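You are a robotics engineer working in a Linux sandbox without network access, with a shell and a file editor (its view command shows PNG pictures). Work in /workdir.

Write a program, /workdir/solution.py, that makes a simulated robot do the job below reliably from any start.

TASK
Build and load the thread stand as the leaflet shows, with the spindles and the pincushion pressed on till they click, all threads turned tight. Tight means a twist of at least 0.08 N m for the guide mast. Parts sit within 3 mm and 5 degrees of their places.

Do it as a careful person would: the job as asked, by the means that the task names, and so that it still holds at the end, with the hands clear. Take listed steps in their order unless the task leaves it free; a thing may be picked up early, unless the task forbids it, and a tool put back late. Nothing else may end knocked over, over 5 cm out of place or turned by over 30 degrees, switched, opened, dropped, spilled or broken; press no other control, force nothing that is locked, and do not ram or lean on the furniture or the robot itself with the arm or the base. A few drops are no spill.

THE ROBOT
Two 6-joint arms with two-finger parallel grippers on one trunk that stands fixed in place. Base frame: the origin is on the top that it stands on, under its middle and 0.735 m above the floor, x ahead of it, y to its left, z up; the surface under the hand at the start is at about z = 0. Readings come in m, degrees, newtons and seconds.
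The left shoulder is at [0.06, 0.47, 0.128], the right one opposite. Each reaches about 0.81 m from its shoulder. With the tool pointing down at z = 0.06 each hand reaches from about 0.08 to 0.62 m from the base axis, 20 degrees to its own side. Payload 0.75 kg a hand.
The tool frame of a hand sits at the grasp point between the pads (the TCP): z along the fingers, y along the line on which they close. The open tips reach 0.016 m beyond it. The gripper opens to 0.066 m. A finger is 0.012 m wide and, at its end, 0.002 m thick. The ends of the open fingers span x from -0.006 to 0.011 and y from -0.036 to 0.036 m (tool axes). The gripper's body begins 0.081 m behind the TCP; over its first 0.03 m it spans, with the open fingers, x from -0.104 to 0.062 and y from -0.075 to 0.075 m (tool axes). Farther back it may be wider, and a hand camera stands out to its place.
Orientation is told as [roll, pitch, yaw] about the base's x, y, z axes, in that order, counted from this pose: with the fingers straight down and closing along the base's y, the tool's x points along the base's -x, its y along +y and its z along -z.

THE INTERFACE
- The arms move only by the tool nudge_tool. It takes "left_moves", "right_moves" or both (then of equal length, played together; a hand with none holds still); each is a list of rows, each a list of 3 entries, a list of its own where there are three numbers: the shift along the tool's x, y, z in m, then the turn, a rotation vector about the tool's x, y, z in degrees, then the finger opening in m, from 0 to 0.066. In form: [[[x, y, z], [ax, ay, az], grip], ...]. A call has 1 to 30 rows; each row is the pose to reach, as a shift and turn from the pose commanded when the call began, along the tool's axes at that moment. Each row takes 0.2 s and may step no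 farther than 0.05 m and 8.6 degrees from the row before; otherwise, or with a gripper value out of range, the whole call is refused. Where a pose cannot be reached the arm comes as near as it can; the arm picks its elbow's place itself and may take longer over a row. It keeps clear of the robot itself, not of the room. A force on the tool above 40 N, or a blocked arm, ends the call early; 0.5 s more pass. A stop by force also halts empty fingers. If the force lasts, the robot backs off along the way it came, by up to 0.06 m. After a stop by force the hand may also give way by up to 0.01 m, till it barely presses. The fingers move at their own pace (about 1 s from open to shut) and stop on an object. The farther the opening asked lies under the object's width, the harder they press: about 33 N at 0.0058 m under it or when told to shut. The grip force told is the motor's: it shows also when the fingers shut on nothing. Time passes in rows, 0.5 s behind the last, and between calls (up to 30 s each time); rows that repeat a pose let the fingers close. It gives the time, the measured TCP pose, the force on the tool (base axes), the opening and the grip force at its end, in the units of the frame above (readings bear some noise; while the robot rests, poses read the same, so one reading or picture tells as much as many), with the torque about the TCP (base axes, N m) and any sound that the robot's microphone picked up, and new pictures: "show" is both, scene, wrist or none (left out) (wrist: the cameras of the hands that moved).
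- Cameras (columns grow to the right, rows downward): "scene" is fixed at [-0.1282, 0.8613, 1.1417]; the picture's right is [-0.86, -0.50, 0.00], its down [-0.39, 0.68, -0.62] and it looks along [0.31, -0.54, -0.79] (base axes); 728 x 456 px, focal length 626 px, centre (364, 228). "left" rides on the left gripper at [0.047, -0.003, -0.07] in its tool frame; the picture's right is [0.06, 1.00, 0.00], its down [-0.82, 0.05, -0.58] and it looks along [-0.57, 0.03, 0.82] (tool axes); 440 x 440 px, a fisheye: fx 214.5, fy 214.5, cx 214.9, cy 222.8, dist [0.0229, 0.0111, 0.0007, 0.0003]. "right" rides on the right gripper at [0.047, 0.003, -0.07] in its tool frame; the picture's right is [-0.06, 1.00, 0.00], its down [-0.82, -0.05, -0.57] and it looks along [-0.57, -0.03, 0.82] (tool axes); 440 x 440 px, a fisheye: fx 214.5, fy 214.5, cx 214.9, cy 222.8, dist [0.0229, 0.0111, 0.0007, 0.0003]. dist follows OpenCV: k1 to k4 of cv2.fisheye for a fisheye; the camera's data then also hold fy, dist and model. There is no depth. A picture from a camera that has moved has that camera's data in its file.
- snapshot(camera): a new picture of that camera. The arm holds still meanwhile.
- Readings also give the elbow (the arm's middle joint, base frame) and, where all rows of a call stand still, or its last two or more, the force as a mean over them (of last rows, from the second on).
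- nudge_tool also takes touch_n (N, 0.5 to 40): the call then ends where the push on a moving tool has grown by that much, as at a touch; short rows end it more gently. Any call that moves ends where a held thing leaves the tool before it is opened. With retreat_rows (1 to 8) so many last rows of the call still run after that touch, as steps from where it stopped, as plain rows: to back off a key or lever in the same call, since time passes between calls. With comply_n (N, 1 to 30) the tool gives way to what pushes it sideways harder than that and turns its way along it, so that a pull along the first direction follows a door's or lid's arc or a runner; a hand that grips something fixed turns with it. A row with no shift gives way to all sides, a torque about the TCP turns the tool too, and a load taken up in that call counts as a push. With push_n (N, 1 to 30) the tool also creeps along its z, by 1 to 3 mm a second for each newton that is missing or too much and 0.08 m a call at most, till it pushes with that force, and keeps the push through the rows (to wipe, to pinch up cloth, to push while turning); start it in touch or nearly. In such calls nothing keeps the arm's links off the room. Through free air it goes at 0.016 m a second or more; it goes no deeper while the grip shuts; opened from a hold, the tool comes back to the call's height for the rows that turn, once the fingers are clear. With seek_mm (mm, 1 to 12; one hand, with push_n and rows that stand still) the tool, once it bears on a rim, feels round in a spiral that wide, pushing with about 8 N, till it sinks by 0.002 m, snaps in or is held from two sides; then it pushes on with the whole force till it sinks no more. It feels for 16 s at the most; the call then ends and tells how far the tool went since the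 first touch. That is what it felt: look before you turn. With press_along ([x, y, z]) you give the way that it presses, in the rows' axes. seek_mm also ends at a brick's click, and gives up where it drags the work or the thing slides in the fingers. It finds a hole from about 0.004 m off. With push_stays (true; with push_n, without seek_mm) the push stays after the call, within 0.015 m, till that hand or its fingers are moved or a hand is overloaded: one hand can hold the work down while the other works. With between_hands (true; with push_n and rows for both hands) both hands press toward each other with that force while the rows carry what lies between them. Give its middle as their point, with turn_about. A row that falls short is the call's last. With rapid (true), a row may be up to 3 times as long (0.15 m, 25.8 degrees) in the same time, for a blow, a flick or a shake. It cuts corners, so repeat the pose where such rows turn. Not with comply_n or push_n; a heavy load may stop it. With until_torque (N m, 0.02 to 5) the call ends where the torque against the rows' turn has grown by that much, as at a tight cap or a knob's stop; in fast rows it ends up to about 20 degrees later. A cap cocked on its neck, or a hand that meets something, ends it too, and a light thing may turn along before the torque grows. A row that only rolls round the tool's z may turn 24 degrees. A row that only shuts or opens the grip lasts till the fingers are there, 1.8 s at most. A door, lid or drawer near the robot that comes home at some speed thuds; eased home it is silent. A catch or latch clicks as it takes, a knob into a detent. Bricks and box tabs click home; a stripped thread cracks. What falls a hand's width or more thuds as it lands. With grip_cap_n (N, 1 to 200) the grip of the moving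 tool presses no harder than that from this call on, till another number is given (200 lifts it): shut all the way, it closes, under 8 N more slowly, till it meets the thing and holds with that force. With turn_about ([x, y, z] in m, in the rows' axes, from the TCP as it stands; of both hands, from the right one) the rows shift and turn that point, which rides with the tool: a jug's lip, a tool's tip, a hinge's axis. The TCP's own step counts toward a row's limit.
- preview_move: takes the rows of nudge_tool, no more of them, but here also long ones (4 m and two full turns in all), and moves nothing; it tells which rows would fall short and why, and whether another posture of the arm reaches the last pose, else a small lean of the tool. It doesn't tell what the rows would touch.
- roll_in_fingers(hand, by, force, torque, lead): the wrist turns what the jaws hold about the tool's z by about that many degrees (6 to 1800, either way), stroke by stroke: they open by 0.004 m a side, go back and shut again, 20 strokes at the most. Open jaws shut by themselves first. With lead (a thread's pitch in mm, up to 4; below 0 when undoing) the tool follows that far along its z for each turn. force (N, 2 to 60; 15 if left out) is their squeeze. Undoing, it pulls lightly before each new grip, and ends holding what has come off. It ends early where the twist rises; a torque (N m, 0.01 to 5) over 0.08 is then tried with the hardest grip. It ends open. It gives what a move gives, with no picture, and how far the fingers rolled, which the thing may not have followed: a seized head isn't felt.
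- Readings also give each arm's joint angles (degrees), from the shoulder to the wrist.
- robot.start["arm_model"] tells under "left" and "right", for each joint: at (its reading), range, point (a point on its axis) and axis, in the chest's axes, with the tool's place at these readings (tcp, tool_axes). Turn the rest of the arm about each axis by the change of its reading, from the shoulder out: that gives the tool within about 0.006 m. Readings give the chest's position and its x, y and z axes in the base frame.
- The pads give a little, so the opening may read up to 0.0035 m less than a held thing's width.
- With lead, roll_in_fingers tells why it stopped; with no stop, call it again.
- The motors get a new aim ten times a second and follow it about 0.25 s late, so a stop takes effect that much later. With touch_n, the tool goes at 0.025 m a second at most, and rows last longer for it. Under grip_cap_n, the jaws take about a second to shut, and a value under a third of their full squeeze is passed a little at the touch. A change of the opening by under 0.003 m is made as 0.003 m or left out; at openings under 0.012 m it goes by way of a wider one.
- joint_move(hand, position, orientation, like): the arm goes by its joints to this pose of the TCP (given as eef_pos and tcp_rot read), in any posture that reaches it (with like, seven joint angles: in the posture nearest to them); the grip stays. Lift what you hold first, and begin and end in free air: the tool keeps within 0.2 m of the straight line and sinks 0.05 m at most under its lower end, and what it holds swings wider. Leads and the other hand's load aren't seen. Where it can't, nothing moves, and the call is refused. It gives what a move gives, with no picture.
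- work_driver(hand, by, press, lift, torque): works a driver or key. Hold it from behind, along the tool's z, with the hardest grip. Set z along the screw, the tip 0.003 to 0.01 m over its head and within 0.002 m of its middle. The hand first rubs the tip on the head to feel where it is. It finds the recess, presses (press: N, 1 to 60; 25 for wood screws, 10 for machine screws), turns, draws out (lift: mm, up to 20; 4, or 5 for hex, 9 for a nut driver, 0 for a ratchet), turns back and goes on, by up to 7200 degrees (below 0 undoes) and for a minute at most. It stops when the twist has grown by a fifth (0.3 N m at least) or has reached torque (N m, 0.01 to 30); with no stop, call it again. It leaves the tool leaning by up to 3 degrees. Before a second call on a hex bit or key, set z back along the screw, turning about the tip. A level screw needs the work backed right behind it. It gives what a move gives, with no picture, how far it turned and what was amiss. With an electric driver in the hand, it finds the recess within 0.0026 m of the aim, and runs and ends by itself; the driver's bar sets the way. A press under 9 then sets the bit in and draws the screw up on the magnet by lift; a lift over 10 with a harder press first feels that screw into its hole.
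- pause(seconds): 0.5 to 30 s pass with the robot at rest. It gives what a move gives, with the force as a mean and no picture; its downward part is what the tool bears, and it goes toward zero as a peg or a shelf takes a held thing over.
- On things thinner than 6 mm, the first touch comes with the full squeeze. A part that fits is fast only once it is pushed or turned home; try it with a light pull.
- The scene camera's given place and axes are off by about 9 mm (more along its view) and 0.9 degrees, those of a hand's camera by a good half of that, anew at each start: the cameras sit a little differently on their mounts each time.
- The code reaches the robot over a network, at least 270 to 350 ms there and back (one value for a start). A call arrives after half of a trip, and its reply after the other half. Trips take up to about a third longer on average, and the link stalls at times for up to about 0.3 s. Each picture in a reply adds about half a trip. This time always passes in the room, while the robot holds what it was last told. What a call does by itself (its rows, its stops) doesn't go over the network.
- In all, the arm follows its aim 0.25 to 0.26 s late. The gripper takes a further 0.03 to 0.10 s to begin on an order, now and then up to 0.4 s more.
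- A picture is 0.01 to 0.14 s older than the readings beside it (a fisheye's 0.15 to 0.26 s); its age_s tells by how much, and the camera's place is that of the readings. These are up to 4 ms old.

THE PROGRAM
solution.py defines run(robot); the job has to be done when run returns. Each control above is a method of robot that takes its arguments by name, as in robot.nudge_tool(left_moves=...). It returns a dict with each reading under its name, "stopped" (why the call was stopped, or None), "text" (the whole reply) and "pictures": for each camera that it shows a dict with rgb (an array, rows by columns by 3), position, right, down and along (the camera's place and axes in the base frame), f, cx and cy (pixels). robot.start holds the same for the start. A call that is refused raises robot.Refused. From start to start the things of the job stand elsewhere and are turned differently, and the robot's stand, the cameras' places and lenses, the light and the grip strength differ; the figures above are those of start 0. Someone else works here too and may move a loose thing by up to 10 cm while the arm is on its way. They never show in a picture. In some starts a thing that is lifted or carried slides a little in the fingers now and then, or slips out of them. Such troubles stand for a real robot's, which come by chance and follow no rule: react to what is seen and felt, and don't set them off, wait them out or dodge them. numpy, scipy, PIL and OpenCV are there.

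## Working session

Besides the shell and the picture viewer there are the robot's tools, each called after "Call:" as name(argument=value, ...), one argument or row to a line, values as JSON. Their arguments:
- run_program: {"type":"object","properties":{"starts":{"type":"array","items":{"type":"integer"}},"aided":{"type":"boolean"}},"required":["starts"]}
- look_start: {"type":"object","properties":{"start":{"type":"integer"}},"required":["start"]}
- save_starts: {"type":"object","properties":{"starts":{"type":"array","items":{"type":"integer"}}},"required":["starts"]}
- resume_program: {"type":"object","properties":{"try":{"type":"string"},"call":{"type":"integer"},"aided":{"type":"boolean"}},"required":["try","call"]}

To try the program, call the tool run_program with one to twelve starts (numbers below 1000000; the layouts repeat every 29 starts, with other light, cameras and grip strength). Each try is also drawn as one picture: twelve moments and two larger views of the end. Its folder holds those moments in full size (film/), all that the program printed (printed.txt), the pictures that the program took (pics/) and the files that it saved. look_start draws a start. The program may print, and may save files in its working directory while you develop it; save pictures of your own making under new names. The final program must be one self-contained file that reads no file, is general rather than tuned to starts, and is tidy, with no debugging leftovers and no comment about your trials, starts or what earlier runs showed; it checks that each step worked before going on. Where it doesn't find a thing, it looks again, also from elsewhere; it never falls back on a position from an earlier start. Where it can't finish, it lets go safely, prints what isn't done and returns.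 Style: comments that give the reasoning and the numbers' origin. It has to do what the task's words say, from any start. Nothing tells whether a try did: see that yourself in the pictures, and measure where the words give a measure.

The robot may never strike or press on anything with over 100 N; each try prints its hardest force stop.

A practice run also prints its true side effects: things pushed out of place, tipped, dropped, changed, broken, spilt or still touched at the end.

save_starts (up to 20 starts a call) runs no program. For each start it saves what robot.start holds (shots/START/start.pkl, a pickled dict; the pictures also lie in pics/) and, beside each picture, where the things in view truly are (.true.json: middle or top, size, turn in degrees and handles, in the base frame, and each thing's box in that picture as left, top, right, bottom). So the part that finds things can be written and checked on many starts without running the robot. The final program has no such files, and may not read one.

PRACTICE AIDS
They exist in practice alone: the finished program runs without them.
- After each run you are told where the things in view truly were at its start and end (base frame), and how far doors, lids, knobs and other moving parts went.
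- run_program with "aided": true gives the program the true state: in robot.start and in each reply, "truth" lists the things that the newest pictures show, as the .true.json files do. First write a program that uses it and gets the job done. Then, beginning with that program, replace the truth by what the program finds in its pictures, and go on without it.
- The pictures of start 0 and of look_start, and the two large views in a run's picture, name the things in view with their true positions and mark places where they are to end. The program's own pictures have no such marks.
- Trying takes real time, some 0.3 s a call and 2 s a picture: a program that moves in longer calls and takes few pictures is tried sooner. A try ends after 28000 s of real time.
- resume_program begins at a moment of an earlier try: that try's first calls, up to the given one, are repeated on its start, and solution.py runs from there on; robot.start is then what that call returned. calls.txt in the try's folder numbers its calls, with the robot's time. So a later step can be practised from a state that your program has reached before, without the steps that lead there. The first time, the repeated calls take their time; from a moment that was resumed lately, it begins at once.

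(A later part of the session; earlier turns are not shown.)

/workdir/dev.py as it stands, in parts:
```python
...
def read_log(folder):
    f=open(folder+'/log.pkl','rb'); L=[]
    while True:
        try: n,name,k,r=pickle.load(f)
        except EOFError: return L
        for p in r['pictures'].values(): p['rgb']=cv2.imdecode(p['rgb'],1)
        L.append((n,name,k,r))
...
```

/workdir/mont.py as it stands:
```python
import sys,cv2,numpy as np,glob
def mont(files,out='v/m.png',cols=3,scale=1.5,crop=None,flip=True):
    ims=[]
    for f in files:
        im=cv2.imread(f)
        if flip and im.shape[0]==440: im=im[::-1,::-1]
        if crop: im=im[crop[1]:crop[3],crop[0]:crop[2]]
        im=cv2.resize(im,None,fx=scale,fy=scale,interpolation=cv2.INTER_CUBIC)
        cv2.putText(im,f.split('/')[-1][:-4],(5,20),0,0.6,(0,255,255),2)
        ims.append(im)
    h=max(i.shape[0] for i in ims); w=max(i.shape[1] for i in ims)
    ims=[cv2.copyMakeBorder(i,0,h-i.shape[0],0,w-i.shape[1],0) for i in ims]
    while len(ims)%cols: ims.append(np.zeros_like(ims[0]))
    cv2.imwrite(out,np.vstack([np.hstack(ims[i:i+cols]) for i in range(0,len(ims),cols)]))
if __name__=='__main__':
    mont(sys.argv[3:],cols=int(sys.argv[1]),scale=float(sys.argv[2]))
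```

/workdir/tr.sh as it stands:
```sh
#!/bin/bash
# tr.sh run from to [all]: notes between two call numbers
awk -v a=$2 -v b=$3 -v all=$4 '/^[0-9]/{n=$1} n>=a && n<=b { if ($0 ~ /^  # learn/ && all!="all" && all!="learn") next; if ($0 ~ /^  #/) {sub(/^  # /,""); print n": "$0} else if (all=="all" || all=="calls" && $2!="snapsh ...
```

View /workdir/v/m.png

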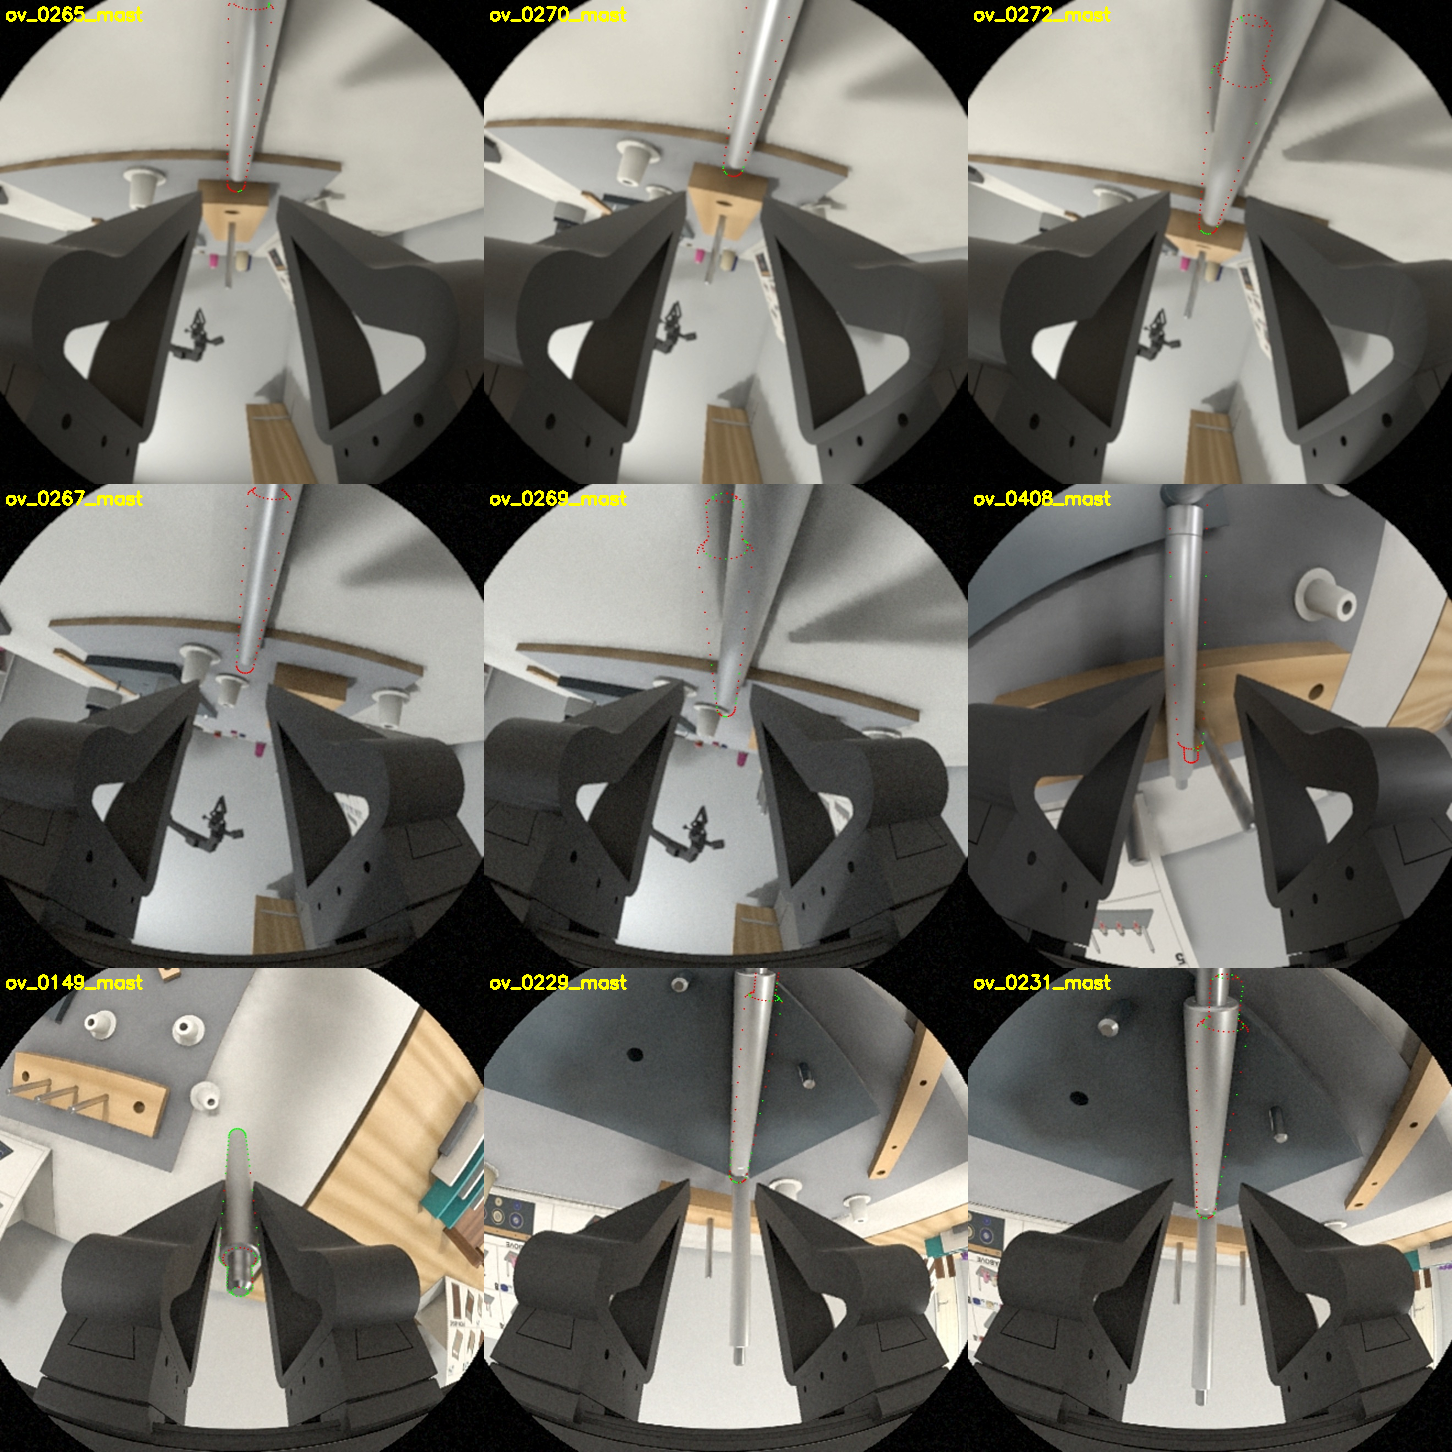

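```bash
cd /workdir && python3 - <<'EOF'
from dev import *
import re
for s in (0,1,3,4,7,8,10,13):
    L=read_log(f'runs/037_start{s}'); 
    drops=[int(x) for x in re.findall(r'DROP \w+ (\d+)',open(f'runs/037_start{s}/printed.txt').read())]
    print('== start',s)
    for d in drops:
        e=[x for x in L if x[0] in(d-1,d)]
        nxt=[x for x in L if x[0]>d and x[1]=='snapshot' and 'truth' in x[3]][:4]
        rods={}
        for x in nxt:
            for t in x[3]['truth']:
                if 'mast' in t['name'] or 'spindle' in t['name']: rods[(t['name'][-4:],tuple(np.int32(np.round(np.array(t['centre'])*1e3,-1))))]=(np.int32(np.array(t['centre'])*1e3).tolist(),t['tilt'])
        print(' ',d,'w %.1f'%(e[-1][3]['left_width']*1e3),[ (k[0],*v) for k,v in rods.items() if not(abs(v[0][0]-469)<7 and v[0][2] in(57,58,87,88))])
EOF
for s in 0 7 13 4; do echo == $s; grep -E "^  # (sight|TROUBLE|aside|pick|put down|DROP|checkpoint trouble)" runs/037_start$s/trace.txt | awk '/DROP/{f=1} f' | grep -v "sight rack" | cut -c1-100 | uniq | head -40; done
```

```text
== start 0
  195 w 0.0 [('mast', [473, 564, 75], 0)]
  303 w 0.0 [('mast', [245, 21, 98], 0), ('mast', [531, 359, 84], 0)]
  433 w 0.0 [('mast', [244, 23, 98], 0), ('mast', [250, 243, 98], 0), ('ndle', [466, 375, 128], 1), ('ndle', [442, 521, 153], 0)]
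  523 w 0.0 [('ndle', [292, 63, 58], 0), ('ndle', [335, 158, 27], 90), ('mast', [244, 22, 98], 0), ('mast', [250, 242, 98], 0)]
== start 1
  124 w 0.0 [('mast', [473, 465, 84], 0), ('mast', [475, 550, 11], 94)]
  321 w 0.0 [('mast', [475, 551, 11], 94), ('mast', [289, 39, 98], 0)]
  404 w 6.8 [('ndle', [336, 81, 58], 0), ('ndle', [466, 286, 132], 0), ('mast', [475, 551, 11], 94), ('mast', [289, 39, 98], 0), ('ndle', [405, 533, 151], 0), ('ndle', [332, 149, 107], 1), ('ndle', [334, 150, 86], 0)]
== start 3
  116 w 0.0 [('mast', [437, 320, 38], 84)]
  429 w 0.0 [('mast', [439, 321, 38], 84), ('mast', [359, 325, 98], 0)]
  543 w 6.5 [('ndle', [467, 285, 133], 1), ('mast', [436, 321, 38], 84), ('mast', [359, 325, 98], 0), ('ndle', [453, 566, 162], 1), ('ndle', [319, 273, 109], 1), ('ndle', [317, 272, 92], 1)]
  634 w 6.5 [('ndle', [467, 329, 132], 0), ('ndle', [323, 274, 58], 0), ('mast', [435, 321, 38], 84), ('mast', [359, 325, 98], 0), ('ndle', [552, 359, 102], 0), ('ndle', [338, 207, 105], 1), ('ndle', [339, 207, 84], 0)]
== start 4
  121 w 0.0 [('mast', [293, 222, 30], 90)]
  386 w 0.0 [('ndle', [451, 254, 35], 90), ('mast', [127, 123, 7], 90), ('mast', [362, 267, 98], 0)]
  668 w 0.0 [('ndle', [306, 237, 58], 0), ('ndle', [251, 189, 27], 90), ('ndle', [451, 254, 35], 90), ('mast', [127, 123, 7], 90), ('mast', [362, 267, 98], 0)]
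== start 7
  150 w 12.7 [('mast', [320, 273, 106], 2), ('mast', [313, 278, 107], 5), ('mast', [356, 476, 156], 5), ('mast', [314, 277, 144], 0)]
  251 w 0.0 [('mast', [310, 279, 98], 0), ('mast', [370, 185, 16], 90)]
  394 w 0.0 [('mast', [309, 280, 98], 0), ('mast', [306, 60, 98], 0)]
  469 w 0.0 [('ndle', [472, 447, 45], 0), ('ndle', [262, 239, 58], 0), ('mast', [309, 280, 98], 0), ('mast', [306, 60, 98], 0)]
== start 8
  188 w 0.0 [('mast', [412, 354, 84], 4), ('mast', [428, 436, 12], 94)]
  340 w 0.0 [('ndle', [278, 259, 61], 24), ('mast', [428, 436, 12], 94), ('mast', [318, 285, 98], 0)]
== start 10
  124 w 6.6 [('mast', [154, 289, 125], 6), ('mast', [112, 253, 117], 8), ('mast', [154, 90, 121], 6)]
  182 w 0.0 [('mast', [421, 261, 16], 90)]
  285 w 0.0 [('ndle', [243, 172, 58], 6), ('mast', [420, 260, 16], 90), ('mast', [420, 134, 98], 0)]
== start 13
  148 w 0.0 [('mast', [423, 235, 16], 90)]
  289 w 0.0 [('mast', [172, 39, 75], 0), ('mast', [340, 284, 98], 0)]
  414 w 6.2 [('ndle', [464, 301, 132], 1), ('mast', [340, 66, 98], 0), ('mast', [339, 286, 98], 0), ('ndle', [553, 343, 98], 1), ('ndle', [290, 244, 107], 0), ('ndle', [292, 243, 84], 0)]
  470 w 0.0 [('ndle', [335, 162, 27], 90), ('ndle', [292, 244, 58], 0), ('mast', [340, 66, 98], 0), ('mast', [339, 286, 98], 0)]
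== 0
  # DROP
  # TROUBLE the mast slipped out of the left hand
  # checkpoint trouble0_195 195
  # sight mast [-1.05 -1.01  0.  ] tilt 0 merit 0.60
  # sight mast [-0.45 -0.36  0.  ] tilt 0 merit 0.74
  # pick mast left [-0.17 -0.61  0.45] lean 0
  # pick mast left [-0.04 -0.42 -0.08] lean 0
  # DROP
  # TROUBLE the mast slipped out of the left hand
  # checkpoint trouble1_303 303
  # sight mast [0.31 0.73 0.  ] tilt 0 merit 0.64
  # sight mast [-0.45 -0.    0.  ] tilt 0 merit 0.60
  # pick mast left [-0.41  0.06 -0.1 ] lean 0
  # pick spindle left [ 0.37 -0.27 -0.43] lean 0
  # DROP
  # TROUBLE the spindle slipped out of the left hand
  # checkpoint trouble3_433 433
  # pick spindle left [-1.67  0.38 -0.16] lean 10
  # pick spindle left [-0.22  0.65  0.45] lean 0
  # DROP
  # TROUBLE the spindle slipped out of the left hand
  # checkpoint trouble4_523 523
  # pick spindle left [ 0.39  0.07 -0.34] lean 0
== 7
  # DROP
  # pick mast left [-0.81  0.35 -0.46] lean 0
  # DROP
  # TROUBLE the mast slipped out of the left hand
  # checkpoint trouble1_251 251
  # aside mast left [370.39 186.14  16.  ] [400. 100.   9.] 4.5
  # sight mast [-0.29  6.65 -0.  ] tilt 90 merit 0.82
  # sight mast [2.02 4.02 0.  ] tilt 90 merit 0.68
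  # pick mast left [-0.14  0.79 -0.17] lean 35
  # put down mast [-0.54 -0.18  6.15]
  # sight mast [ 0.61 -2.15  0.  ] tilt 0 merit 0.46
  # sight mast [-1.02 -0.2   0.  ] tilt 0 merit 0.58
  # pick mast left [ 0.03 -0.29  0.29] lean 0
  # TROUBLE the base is no longer where it was
  # checkpoint trouble1_311 311
  # pick spindle left [-0.07 -0.25 -0.11] lean 0
  # DROP
  # TROUBLE the spindle slipped out of the left hand
  # checkpoint trouble3_394 394
  # pick spindle left [0.12 1.22 0.03] lean 10
  # pick spindle left [ 0.39 -0.57  1.23] lean 0
  # DROP
  # TROUBLE the spindle slipped out of the left hand
  # checkpoint trouble4_469 469
  # sight spindle [-0.75 -0.24  0.  ] tilt 0 merit 0.78
  # sight spindle [0.11 0.39 0.  ] tilt 0 merit 0.77
  # pick spindle left [ 0.17  0.04 -0.36] lean 0
== 13
  # DROP
  # TROUBLE the mast slipped out of the left hand
  # checkpoint trouble0_148 148
  # pick mast left [ 0.29 -0.03  0.36] lean 0
  # aside mast left [415. 240.  16.] [420. 160.   9.] 5.9
  # sight mast [-1.75  2.44 -0.  ] tilt 90 merit 0.89
  # sight mast [-1.66  2.5   0.  ] tilt 90 merit 0.76
  # pick mast left [ 0.21 -0.17  1.48] lean 35
  # put down mast [-0.18  0.11  6.11]
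  # sight mast [-2.44 -0.44  0.  ] tilt 0 merit 0.50
  # sight mast [ 0.24 -0.32  0.  ] tilt 0 merit 0.61
  # pick mast left [ 0.2   0.04 -0.1 ] lean 0
  # DROP
  # TROUBLE the mast slipped out of the left hand
  # checkpoint trouble1_289 289
  # sight mast [-0.35 -0.06  0.  ] tilt 0 merit 0.72
  # sight mast [0.6  0.21 0.  ] tilt 0 merit 0.69
  # pick mast left [ 0.73  0.08 -0.12] lean 0
  # pick spindle left [-0.41  0.18 -0.44] lean 0
  # DROP
  # pick spindle left [ 0.94 -0.15 -0.31] lean 0
  # DROP
  # TROUBLE the spindle slipped out of the left hand
  # checkpoint trouble4_470 470
  # pick spindle left [-0.06 -0.43  0.4 ] lean 0
  # TROUBLE the spindle isn't in its place
  # checkpoint trouble4_586 586
  # aside spindle left [328.83 166.37  26.8 ] [360. 440.   9.] 7.4
  # sight spindle [ -2.78 -10.64   0.  ] tilt 90 merit 0.63
  # sight spindle [-14.38  15.4    0.  ] tilt 90 merit 0.03
  # TROUBLE the spindle is no longer where it was
  # checkpoint trouble4_600 600
  # aside spindle left [321.54 198.48  26.8 ] [420. 160.   9.] 4.2
  # sight spindle [-3.58  0.39  0.  ] tilt 90 merit 0.88
  # sight spindle [ 1.29 -2.71  0.  ] tilt 90 merit 0.88
  # pick spindle left [-0.29  0.17 -0.04] lean 45
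  # put down spindle [-0.06  1.12 -4.52]
  # sight spindle [ 0.02 -0.23  0.  ] tilt 0 merit 0.47
  # sight spindle [-1.97 -4.33  0.  ] tilt 0 merit 0.80
  # pick spindle left [-0.03 -0.55  0.43] lean 0
== 4
  # DROP
  # TROUBLE the mast slipped out of the left hand
  # checkpoint trouble0_121 121
  # pick mast left [-0.   -0.46 -0.14] lean 0
  # aside mast left [295.72 225.3   30.  ] [140. 140.   0.] 4.1
  # sight mast [-6.94  8.83 -0.  ] tilt 90 merit 0.52
  # sight mast [-2.74 -1.22  0.  ] tilt 90 merit 0.12
  # TROUBLE the mast is no longer where it was
  # checkpoint trouble1_231 231
  # aside mast left [289.4  230.45  30.  ] [157.25 184.52   7.  ] 4.5
  # sight mast [-8.08 -0.79  0.  ] tilt 90 merit 0.88
  # sight mast [0. 0. 0.] tilt 90 merit 0.74
  # pick mast left [0.31 0.33 1.85] lean 0
  # put down mast [-0.55  0.41  2.1 ]
  # aside mast left [124.01 117.73   7.  ] [157.25 184.52   7.  ] 2.7
  # sight mast [-9.77  0.43 -0.  ] tilt 90 merit 0.27
  # TROUBLE the mast is no longer where it was
  # checkpoint trouble1_275 275
  # aside mast left [119.1 118.6   7. ] [120. 120.   0.] 5.1
  # sight mast [-1.23  5.87  0.  ] tilt 90 merit 0.16
  # TROUBLE the mast is no longer where it was
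  # checkpoint trouble1_285 285
  # TROUBLE no mast is found
  # checkpoint trouble1_346 346
  # aside mast left [117.4 119.    7. ] [120. 120.   0.] 5.0
  # sight mast [6.35 5.   0.  ] tilt 90 merit 0.18
  # TROUBLE the mast is no longer where it was
  # checkpoint trouble1_356 356
  # aside mast left [119.25 118.7    7.  ] [120. 120.   0.] 5.1
  # sight mast [0.52 4.9  0.  ] tilt 90 merit 0.13
  # TROUBLE the mast is no longer where it was
  # checkpoint trouble1_368 368
  # pick spindle left [ 0.54 -0.22  0.1 ] lean 0
  # DROP
  # TROUBLE the spindle slipped out of the left hand
  # checkpoint trouble3_386 386
  # pick spindle left [ 1.09 -0.12 -0.27] lean 20
  # TROUBLE the spindle doesn't go on
  # checkpoint trouble3_549 549
  # pick spindle left [-0.49 -0.15  0.52] lean 0
```

```bash
cd /workdir && W=130 ./tr.sh 037_start8 338 430 | grep -v "found.*merit 0\.[0-3]" | head -50; echo; W=150 ./tr.sh 037_start10 284 400 | grep -v "found.*merit 0\.[0-3]" | head -60
```

```text
340: DROP
340: TROUBLE the spindle slipped out of the left hand
340: checkpoint trouble3_340 340
342: seated spindle [0. 0. 0.] 0.00
344: seated spindle [0.75 1.27 1.19] 0.53
346: found mast [311.61 257.39 30. ] tilt 90 merit 0.53
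348: found mast [432.5 430. 12.22] tilt 86 merit 0.60
350: found mast [431.98 432.12 12.22] tilt 94 merit 0.77
352: reach spindle [-0.58 -1.61 -0.04] 0.47
354: reach spindle [-0.47 0.92 0.03] 0.50
376: press 8 5.1 [1. 0.6 2.7] False
377: press 13 14.7 [0.8 0.4 1.5] False
380: seated spindle [0.8 0.2 0.64] 0.52
380: TROUBLE the spindle isn't fast
380: checkpoint trouble3_380 380
384: reach spindle [0.06 0.28 0.01] 0.46
386: reach spindle [-0.29 0.77 0.01] 0.50
407: press 8 4.6 [0.6 -0.4 3.5] False
408: press 13 12.4 [0.2 -0.4 2.1] False
411: seated spindle [0.55 -0.79 0.58] 0.49
411: TROUBLE the spindle isn't fast
411: checkpoint trouble3_411 411
415: reach spindle [0.14 -0.12 -0.06] 0.22
417: reach spindle [0.03 0.12 0. ] 0.24

285: DROP
285: TROUBLE the spindle slipped out of the left hand
285: checkpoint trouble3_285 285
287: seated spindle [0. 0. 0.] 0.00
290: seated spindle [1.93 -0.22 0.89] 0.38
293: seated spindle [1.97 -0.44 1.18] 0.27
296: found spindle [245.69 103.67 68. ] tilt 0 merit 0.43
314: nudged [-3.49 1.38 -0.74] [46. 14. 0.] [59 18 0]
314: found spindle [551.33 56.29 48.64] tilt 38 merit 0.52
318: found spindle [553.52 45.79 47.36] tilt 40 merit 0.42
321: found spindle [553.53 45.81 47.33] tilt 40 merit 0.44
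323: found spindle [543.59 210.99 43.13] tilt 56 merit 0.40
326: found spindle [710.26 -166.43 45. ] tilt 0 merit 0.40
329: found spindle [710.26 -166.43 45. ] tilt 0 merit 0.40
331: found spindle [710.26 -166.43 45. ] tilt 0 merit 0.40
335: found spindle [710.26 -166.43 45. ] tilt 0 merit 0.40
343: found spindle [543.84 211.44 43.15] tilt 55 merit 0.40
348: found spindle [543.64 211.01 43.12] tilt 56 merit 0.40
348: fetch spindle left 0.3/0.1
352: sight rack [-1.32 1.17 0. ] tilt 0 merit 0.89
354: sight rack [0.24 -0. 0. ] tilt 0 merit 0.85
360: pick spindle left [0.88 -0.5 -0.44] lean 10
363: in hand spindle [1.3 0.1 -0.2 0.3 0.2 0. ] 0.74 0.74
363: top moved 3.5 px
365: in hand spindle [0.4 -0.1 0. 0.3 -0.4 0. ] 0.75 0.75
369: nudged [1.45 -4.62 1.37] [15. 99. 0.] [26 112 0]
369: in hand spindle [0.1 -0.2 -0.7 -0.3 -0.5 -0. ] 0.48 0.74
369: top moved 2.3 px
371: in hand spindle [0.7 -0.1 -0.9 -0.3 -0.2 0. ] 0.62 0.72
375: nudged [0.03 -4.89 1.12] [24. 88. 0.] [33 109 0]
375: in hand spindle [-0. -0. 0. 0. 0. 0.] 0.75 0.75
375: top moved 0.1 px
376 {'left: 8} t970.4 [247.5 170.3 98.1] [-2.2, 12.2, 11.4] F[-0.5, 1.2, 1.1] T[-0.18, -0.03, 0.03] w6.6 f31 STOP:stopped in row 4 (left hand): the fo
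376: TROUBLE the left hand was stopped: stopped in row 4 (left hand): the force on the tool passed its limit at 44 N (the readings are from after the 
376: checkpoint trouble3_376 376
377: seated spindle [0. 0. 0.] 0.00
380: seated spindle [-0.25 1.75 1.26] 0.48
383: reach spindle [0.22 -2.78 0.04] 0.66
385: reach spindle [3.39 -1.55 0.15] 0.57
388: TROUBLE the spindle slipped out of the left hand
388: checkpoint trouble3_388 388
392: found spindle [230.57 150.37 68. ] tilt 0 merit 0.51
394: found spindle [196.46 -130.5 45. ] tilt 0 merit 0.40
396: found spindle [631.59 420.94 3.8 ] tilt 90 merit 0.42
398: found spindle [428.31 256.85 54. ] tilt 0 merit 0.45
400: found spindle [233.03 152.46 68. ] tilt 0 merit 0.43
```

```bash
cd /workdir && ls runs/037_start8/ov_03[4-9]* runs/037_start10/ov_02[89]* runs/037_start10/ov_03* | tr '\n' ' '
```

```text
runs/037_start10/ov_0282_spindle.jpg runs/037_start10/ov_0290_spindle.jpg runs/037_start10/ov_0293_spindle.jpg runs/037_start10/ov_0352_rack.jpg runs/037_start10/ov_0354_rack.jpg runs/037_start10/ov_0365_spindle.jpg runs/037_start10/ov_0371_spindle.jpg runs/037_start10/ov_0380_spindle.jpg runs/037_start8/ov_0344_spindle.jpg runs/037_start8/ov_0380_spindle.jpg 
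```

```bash
cd /workdir && python3 mont.py 2 0.7 runs/037_start10/ov_0290_spindle.jpg runs/037_start10/ov_0293_spindle.jpg runs/037_start8/ov_0344_spindle.jpg runs/037_start8/ov_0380_spindle.jpg; W=200 ./tr.sh 037_start10 374 389 calls | cut -c1-170; python3 - <<'EOF'
from dev import *
L=read_log('runs/037_start10'); last=None
for n,name,k,r in L:
    if 280<n<510 and 'truth' in r:
        x=[(t['name'][-5:],np.int32(np.array(t['centre'])*1e3).tolist(),t['tilt'],round(t['yaw'])) for t in r['truth'] if ('spindle' in t['name'] and abs(t['centre'][0]-.469)>.01) or 'base' in t['name']]
        if x and x!=last and n<400: print(n,x)
        last=x
EOF
```

```text
374 {'left: 7} t966.7 [247.2 170.8 98.1] [-1.9, 12.2, 11.6] F[-3.6, 11.2, 28.2] T[-0.34, 0.27, -0.16] w6.6 f31 
375: nudged [0.03 -4.89 1.12] [24. 88. 0.] [33 109 0]
375: in hand spindle [-0. -0. 0. 0. 0. 0.] 0.75 0.75
375: top moved 0.1 px
376 {'left: 8} t970.4 [247.5 170.3 98.1] [-2.2, 12.2, 11.4] F[-0.5, 1.2, 1.1] T[-0.18, -0.03, 0.03] w6.6 f31 STOP:stopped in row 4 (left hand): the force on the tool pass
376: TROUBLE the left hand was stopped: stopped in row 4 (left hand): the force on the tool passed its limit at 44 N (the readings are from after the stop); the commanded
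376: checkpoint trouble3_376 376
377 {'right: 1} t971.5 [343.6 -357.4 262.8] [0.7, -0.9, -2.7] F[0.7, 0.3, 1.0] T[0.0, 0.06, 0.03] w64.8 f0 
377: seated spindle [0. 0. 0.] 0.00
378 {'left: 11} t974.7 [335.8 364.6 262.5] [-1.5, 0.7, -1.0] F[1.7, -1.0, -4.2] T[-0.16, -0.16, 0.01] w6.6 f32 
379 {'right: 24} t980.4 [255.4 75.7 161.6] [-2.4, 40.2, -83.6] F[-4.4, -7.6, -0.6] T[-0.18, 0.03, 0.13] w64.8 f0 
380: seated spindle [-0.25 1.75 1.26] 0.48
381 {'right: 23} t986.8 [345.2 -355.6 260.9] [1.5, -1.0, -3.7] F[6.5, 1.9, 3.2] T[0.15, -0.18, -0.02] w64.8 f0 
382 {'left: 15} t990.7 [239.8 161.4 166.5] [-1.2, 1.3, -47.0] F[0.8, -0.2, 3.1] T[0.14, 0.08, 0.03] w29.7 f0 heard: thud
383: reach spindle [0.22 -2.78 0.04] 0.66
384 {'left: 7} t993.7 [241.5 159. 143.6] [-1.3, 0.7, -46.6] F[0.0, -1.1, 3.0] T[0.16, 0.12, -0.03] w29.7 f0 
385: reach spindle [3.39 -1.55 0.15] 0.57
386 {'left: 5} t996.1 [244.8 160.8 131.9] [-1.3, 0.6, -46.7] F[0.9, -0.8, 3.1] T[0.17, 0.1, 0.0] w29.7 f0 
387 {'left: 1} t997.6 [245. 160.7 130.9] [-1.3, 0.6, -46.7] F[-0.6, 0.0, 2.8] T[0.13, 0.13, 0.02] w0.0 f24 
388 {'left: 3} t999.1 [245.1 160.7 125.6] [-1.2, 1.2, -46.7] F[-0.6, 2.0, 0.9] T[0.04, 0.01, 0.0] w0.0 f25 
388: TROUBLE the spindle slipped out of the left hand
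388: checkpoint trouble3_388 388
389 {'left: 1} t1000.4 [244.3 160.2 125. ] [-0.8, 1.2, -46.7] F[-1.2, 2.0, 0.8] T[-0.11, -0.06, 0.0] w15.0 f0 
281 [(' base', [301, 144, 24], 0, -28), ('indle', [550, 367, 154], 0, 120)]
283 [(' base', [301, 144, 24], 0, -28), ('indle', [241, 174, 140], 1, 103)]
284 [(' base', [301, 144, 24], 0, -28), ('indle', [241, 171, 59], 7, 136)]
285 [(' base', [301, 144, 24], 0, -28), ('indle', [243, 172, 58], 6, 135)]
364 [(' base', [301, 144, 24], 0, -28), ('indle', [442, 488, 154], 0, 88), ('indle', [243, 172, 58], 6, 135)]
366 [(' base', [301, 144, 24], 0, -28), ('indle', [239, 176, 105], 1, 70), ('indle', [242, 170, 58], 8, 137)]
368 [(' base', [301, 140, 24], 0, -26), ('indle', [242, 176, 93], 1, 69), ('indle', [242, 164, 58], 8, 139)]
369 [(' base', [301, 139, 24], 0, -26), ('indle', [242, 176, 93], 1, 69), ('indle', [242, 164, 58], 8, 139)]
370 [(' base', [301, 139, 24], 0, -26), ('indle', [120, 169, 138], 0, 70), ('indle', [241, 165, 58], 7, 139)]
371 [(' base', [301, 139, 24], 0, -26), ('indle', [120, 169, 137], 0, 70), ('indle', [241, 165, 58], 7, 139)]
372 [(' base', [301, 139, 24], 0, -26), ('indle', [242, 172, 104], 0, 61), ('indle', [241, 164, 58], 7, 139)]
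374 [(' base', [301, 135, 24], 0, -25), ('indle', [243, 170, 93], 1, 61), ('indle', [241, 158, 58], 8, 140)]
376 [(' base', [301, 134, 24], 0, -25), ('indle', [243, 170, 93], 2, 61), ('indle', [242, 158, 58], 8, 140)]
378 [(' base', [301, 134, 24], 0, -25), ('indle', [333, 365, 257], 11, 49), ('indle', [242, 158, 58], 8, 140)]
379 [(' base', [301, 134, 24], 0, -25), ('indle', [333, 365, 259], 11, 49), ('indle', [242, 159, 58], 7, 139)]
381 [(' base', [301, 134, 24], 0, -25), ('indle', [333, 365, 260], 11, 49), ('indle', [242, 159, 58], 7, 139)]
382 [(' base', [301, 134, 24], 0, -25), ('indle', [316, 428, 13], 90, 129), ('indle', [242, 159, 58], 7, 139)]
```

View /workdir/v/m.png

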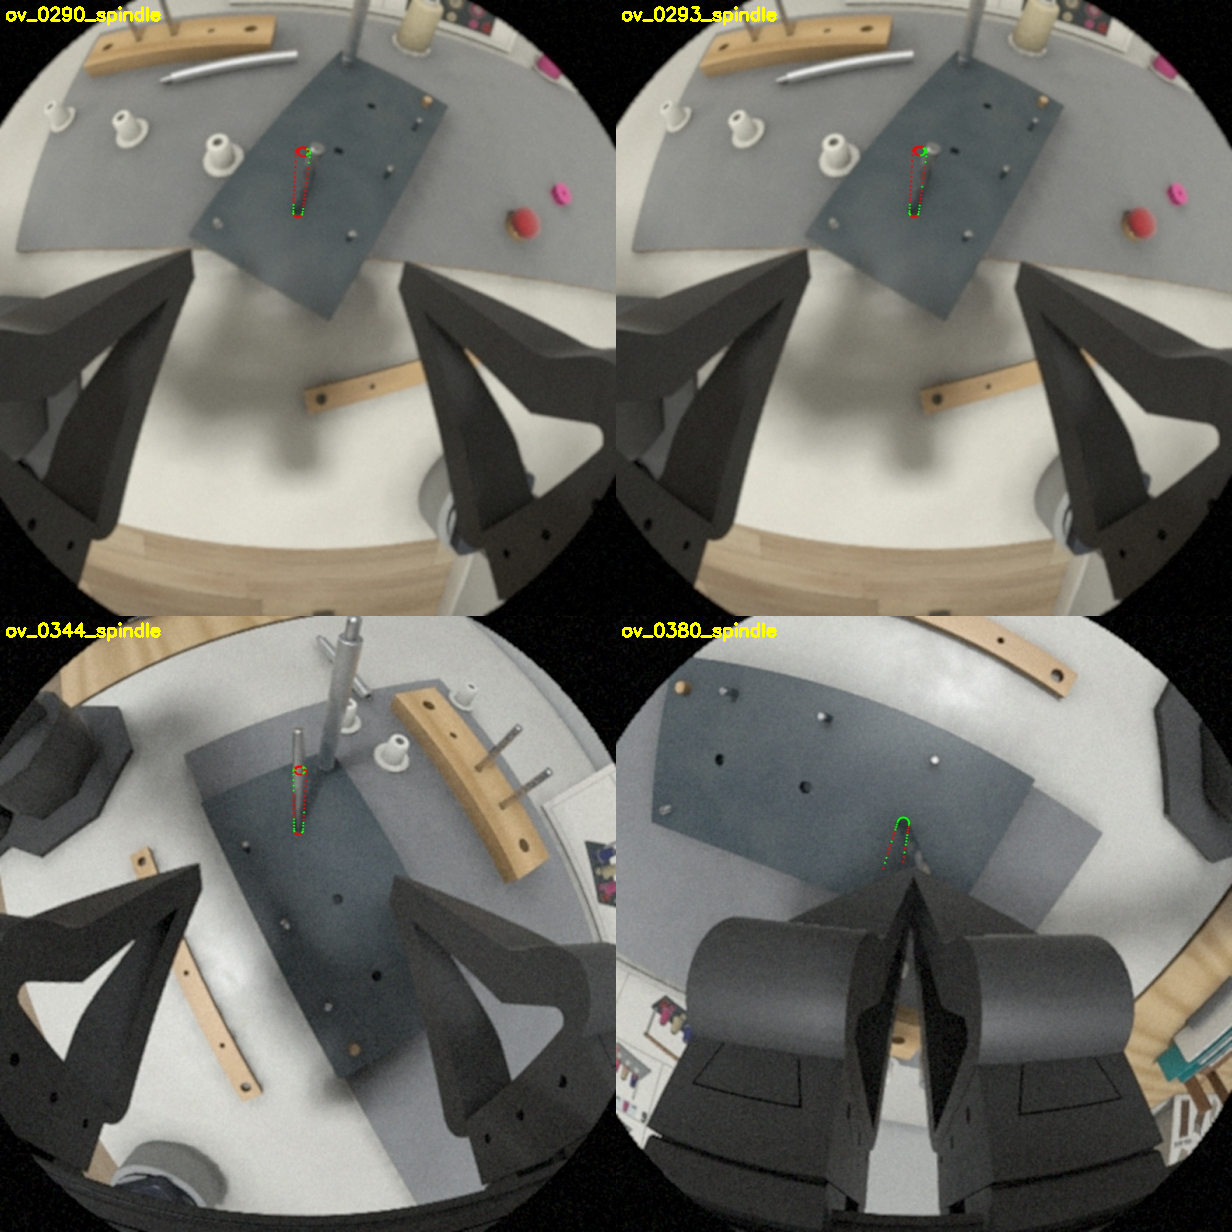

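```bash
cd /workdir && sed -n '/^def edge_profiles/,$p' src/p2_edges.py; cat src/p2b_shapes.py | head -60
```

```text
def edge_profiles(view, in_camera, outline, reach):
    """For the outline's visible points: how strongly the picture shows such an edge at each
    offset up to reach px, and how that offset changes with a twist of the shape."""
    edges = outline(inverse(in_camera)[:3, 3])
    edges = edges[view.shows(view.project(apply(in_camera, edges[:, :3])))]
    if not len(edges):
        return np.zeros((0, int(2 * reach / PROFILE_STEP) + 1)), np.zeros((0, 6))
    points, tiny = edges[:, :3], 1e-5
    pixel = view.project(apply(in_camera, points))
    slope = np.stack([view.project(apply(in_camera, points + tiny * e)) - pixel
                      for e in np.eye(3)], -1) / tiny
    along = unit(np.einsum("nij,nj->ni", slope, edges[:, 3:6]))
    normal = along[:, ::-1] * [1, -1]
    normal *= np.sign(np.einsum("ni,nij,nj->n", normal, slope, edges[:, 6:9]))[:, None]
    by_shift = np.einsum("ni,nij->nj", normal, slope)
    margin = 4
    offsets = np.arange(-reach - margin, reach + margin + 0.01, PROFILE_STEP)
    grid = pixel[:, None] + offsets[:, None] * normal[:, None]
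    samples = view.colours(np.vstack([grid + k * along[:, None] for k in (-1.2, 0, 1.2)]))
    samples = samples.reshape(3, len(points), -1, 3).mean(0) / view.white
    # Dividing by the local level makes an edge in shadow count as much as one in the light.
    change = (gaussian_filter1d(samples, 1.4, axis=1, order=1) / PROFILE_STEP
              / (gaussian_filter1d(samples.mean(2, keepdims=True), 8, axis=1) + 12))
    strength = np.einsum("nsc,nc->ns", change, edges[:, 9:12])
    strength = np.where(edges[:, 12:13] > 0, np.sqrt((change**2).mean(2)), strength) * view.shows(grid)
    cut = int(margin / PROFILE_STEP)
    return strength[:, cut:-cut], np.hstack([by_shift, np.cross(points, by_shift)])


def nearest_edges(strength, reach):
    """The offset and strength of each profile's best peak, nearer ones preferred."""
    offsets = np.arange(-reach, reach + 0.01, PROFILE_STEP)
    peak = (strength[:, 1:-1] > strength[:, :-2]) & (strength[:, 1:-1] >= strength[:, 2:])
    merit = peak * np.maximum(strength[:, 1:-1], 0) * np.exp(-(offsets[1:-1] / reach) ** 2)
    rows, best = np.arange(len(strength)), merit.argmax(1) + 1
    a, b, c = (strength[rows, best + k] for k in (-1, 0, 1))
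    found = merit.max(1) > 0
    fine = np.where(found, (a - c) / np.minimum(2 * (a - 2 * b + c), -1e-9), 0)
    return offsets[best] + PROFILE_STEP * fine, b * found


Fit = namedtuple("Fit", "z weight found seen")


def fit_outlines(pairs, place, size, start=None):
    """Find the unknowns z (a priori standard normal) for which the outlines lie on the edges.

    pairs are (view, outline); place(z) gives each shape's pose in its view's camera frame.
    Gives z, its inverse covariance, and for each pair how many points were found and seen.
    With a z to start from, only the edges next to that are taken.
    """
    def linearise(z):
        poses, tiny = place(z), 1e-3
        back = [inverse(p) for p in poses]
        steps = np.array([[b @ p for b, p in zip(back, place(z + tiny * e))] for e in np.eye(size)])
        twists = np.concatenate([steps[..., :3, 3], steps[..., [2, 0, 1], [1, 2, 0]]], -1)
        return twists.transpose(1, 2, 0) / tiny

    def measure(z, reach):
        parts = [edge_profiles(view, p, outline, reach) for (view, outline), p in zip(pairs, place(z))]
        owner = np.concatenate([np.full(len(s), i) for i, (s, _) in enumerate(parts)]).astype(int)
        return (np.vstack([s for s, _ in parts]),
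                np.vstack([j @ t for (_, j), t in zip(parts, twists)]), owner)

    z = np.zeros(size) if start is None else start
    twists = linearise(z)
    for spread in (1.0, 0.3) if start is None else ():
        _, jacobian, _ = measure(z, 1)
        if len(jacobian) < 6:
            break
        doubt = spread * np.percentile(np.linalg.norm(jacobian, axis=1), 80)
        if doubt < 1.2:
            break
        reach = int(np.clip(2.5 * doubt, 4, 45))
        strength, jacobian, _ = measure(z, reach)
        z = z + search_edges(strength, jacobian, reach, z, spread)
        twists = linearise(z) if spread == 1.0 else twists
    for reach in (4, 3, 2):
        strength, jacobian, owner = measure(z, reach)
        offset, height = nearest_edges(strength, reach)
        trust, step = np.clip(height / EDGE_FLOOR - 1, 0, 2) / 2, np.zeros(size)
        for scale in (0.6 * reach, 0.4 * reach, 0.8):
            # Neighbouring points err alike, so each counts as if it were 0.7 px uncertain.
            weight = trust / (1 + ((offset - jacobian @ step) / scale) ** 2) ** 2 / 0.7**2
            normal = jacobian.T @ (jacobian * weight[:, None]) + np.eye(size)
            step = np.linalg.solve(normal, jacobian.T @ (weight * offset) - z)
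        z = z + step
    good = (trust > 0) & (abs(offset - jacobian @ step) < 1.0)
    return Fit(z, normal, np.bincount(owner, good, len(pairs)), np.bincount(owner, None, len(pairs)))


def rough_merits(view, poses, edges):
    """From 0 to 1 for each of many poses in the camera's frame: how well these edge points lie,
    to within a few pixels, on edges that run their way."""
    rgb = np.float32(view.rgb / view.white)
    level = cv2.GaussianBlur(rgb.mean(2), (0, 0), 4) + 12
    down, right = (gaussian_filter(rgb, (0.8, 0.8, 0), order=order) for order in ((1, 0, 0), (0, 1, 0)))
    # Doubling a slope's angle makes rising and falling edges alike.
    slopes = gaussian_filter(((right + 1j * down) ** 2).mean(2) / level**2, 1.2)
    pixel, ahead = (view.project(points @ poses[:, :3, :3].transpose(0, 2, 1) + poses[:, None, :3, 3])
                    for points in (edges[:, :3], edges[:, :3] + 1e-4 * edges[:, 3:6]))
    column, row = np.moveaxis(np.clip(pixel.round().astype(int), 0, len(slopes) - 1), -1, 0)
    across = -(slopes[row, column] / np.exp(2j * np.angle((ahead - pixel) @ [1, 1j]))).real
    return np.where(view.shows(pixel), np.tanh(np.sqrt(np.maximum(across, 0)) / (2 * EDGE_FLOOR)), 0.4).mean(1)


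def search_edges(strength, jacobian, reach, z, spread):
    """The step of z that puts the most points on an edge, by ever narrower random trials."""
    rng = np.random.default_rng(0)
    _, gain, ways = np.linalg.svd(jacobian, full_matrices=False)
    ways = ways[: max(1, int((gain > 0.5 * np.sqrt(len(jacobian))).sum()))]
    moves, rows = jacobian @ ways.T, np.arange(len(jacobian))
    merit = np.tanh(np.maximum(strength, 0) / (3 * EDGE_FLOOR))
    mean, factor = np.zeros(len(ways)), spread * np.eye(len(ways))
    for _ in range(7):
        blur = max(1.0, 0.3 * np.median(np.linalg.norm(moves @ factor, axis=1)) / PROFILE_STEP)
        soft = gaussian_filter1d(maximum_filter1d(merit, int(blur) | 1, axis=1), 0.6 * blur, axis=1)
        soft[:, [0, -1]] = 0
        trials = mean + rng.standard_normal((800, len(ways))) @ factor.T
        index = np.clip(((trials @ moves.T + reach) / PROFILE_STEP + 0.5).astype(int), 0, soft.shape[1] - 1)
        score = 60 * soft[rows, index].mean(1) - 0.5 * ((trials @ ways + z) ** 2).sum(1)
        best = trials[np.argsort(-score)[:30]]
        mean = best.mean(0)
        factor = np.linalg.cholesky(1.4 * np.atleast_2d(np.cov(best.T)) + 1e-8 * np.eye(len(ways)))
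    return mean @ ways


class Round:
    """A turned shape: (radius, height) corners in mm from the foot up, and how its
    silhouette looks. rings are further circles in it: (radius, height, look)."""

    def __init__(self, profile, look, rings=(), spacing=2.5):
        corners = MM * np.array([(0, profile[0][1]), *profile, (0, profile[-1][1])], float)
        self.radii, self.heights = corners.T
        self.look, self.spacing = look, spacing * MM
        rise = unit(np.diff(corners, axis=0))
        self.normals = np.c_[rise[:, 1], -rise[:, 0]]  # of each face: outward and upward parts
        # Each convex corner is a circle, of which a stretch can be part of the silhouette.
        circles = [(self._circle(*corners[i + 1], look), self.normals[i], self.normals[i + 1])
                   for i in range(len(rise) - 1)
                   if rise[i, 0] * rise[i + 1, 1] - rise[i, 1] * rise[i + 1, 0] > 1e-3]
        self.circles = np.vstack([points for points, _, _ in circles])
        self.faces = [np.vstack([c[0][:, 6:9] * c[k][0] + UP * c[k][1] for c in circles]) for k in (1, 2)]
        self.rings = np.vstack([np.zeros((0, 13))] + [self._circle(MM * r, MM * z, ring_look)
                                                      for r, z, ring_look in rings])

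    def _circle(self, radius, height, look):
        return ring_edge(height * UP, radius, look, max(12, int(2 * np.pi * radius / self.spacing)))

    def radius_at(self, height):
        return np.interp(height, self.heights + 1e-9 * np.arange(len(self.heights)), self.radii, 0, 0)

    def hides(self, points, eye, beyond=False):
        """Whether the shape lies before these points, or with beyond, anywhere on their rays."""
        steps = 3 * self.radii.max() * np.linspace(-1 if beyond else 0.02, 1, 41) ** 3
        probes = points[:, None] + steps[:, None] * unit(eye - points)[:, None]
        return (np.hypot(probes[..., 0], probes[..., 1]) < self.radius_at(probes[..., 2]) - 0.3 * MM).any(1)

    def outline(self, eye):
        rim = self.circles.copy()
        facing = [((eye - rim[:, :3]) * normals).sum(1) for normals in self.faces]
        rim[:, 6:9] = unit(self.faces[0] * abs(facing[1])[:, None] + self.faces[1] * abs(facing[0])[:, None])
        edges = [rim[facing[0] * facing[1] < 0]]
        bearing, distance = np.arctan2(eye[1], eye[0]), np.hypot(eye[0], eye[1]) + 1e-9
        for i, (outward, upward) in enumerate(self.normals):
            radii, heights = self.radii[i:i + 2], self.heights[i:i + 2]
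            count = int(round(np.hypot(np.ptp(radii), np.ptp(heights)) / self.spacing))
            if outward < 0.05 or not count:
                continue
            cosine = (radii[0] - upward / outward * (eye[2] - heights[0])) / distance
            for side in (1, -1) if abs(cosine) < 1 else ():
                radial = about_z(bearing + side * np.arccos(cosine))[:, 0]
                ends = radii[:, None] * radial + heights[:, None] * UP
                edges.append(line_edge(*ends, outward * radial + upward * UP, self.look, min(count, 14)))
        edges = np.vstack(edges)
        edges = edges[~self.hides(edges[:, :3], eye, beyond=True)]
        return np.vstack([edges, self.rings[~self.hides(self.rings[:, :3], eye)]])
```

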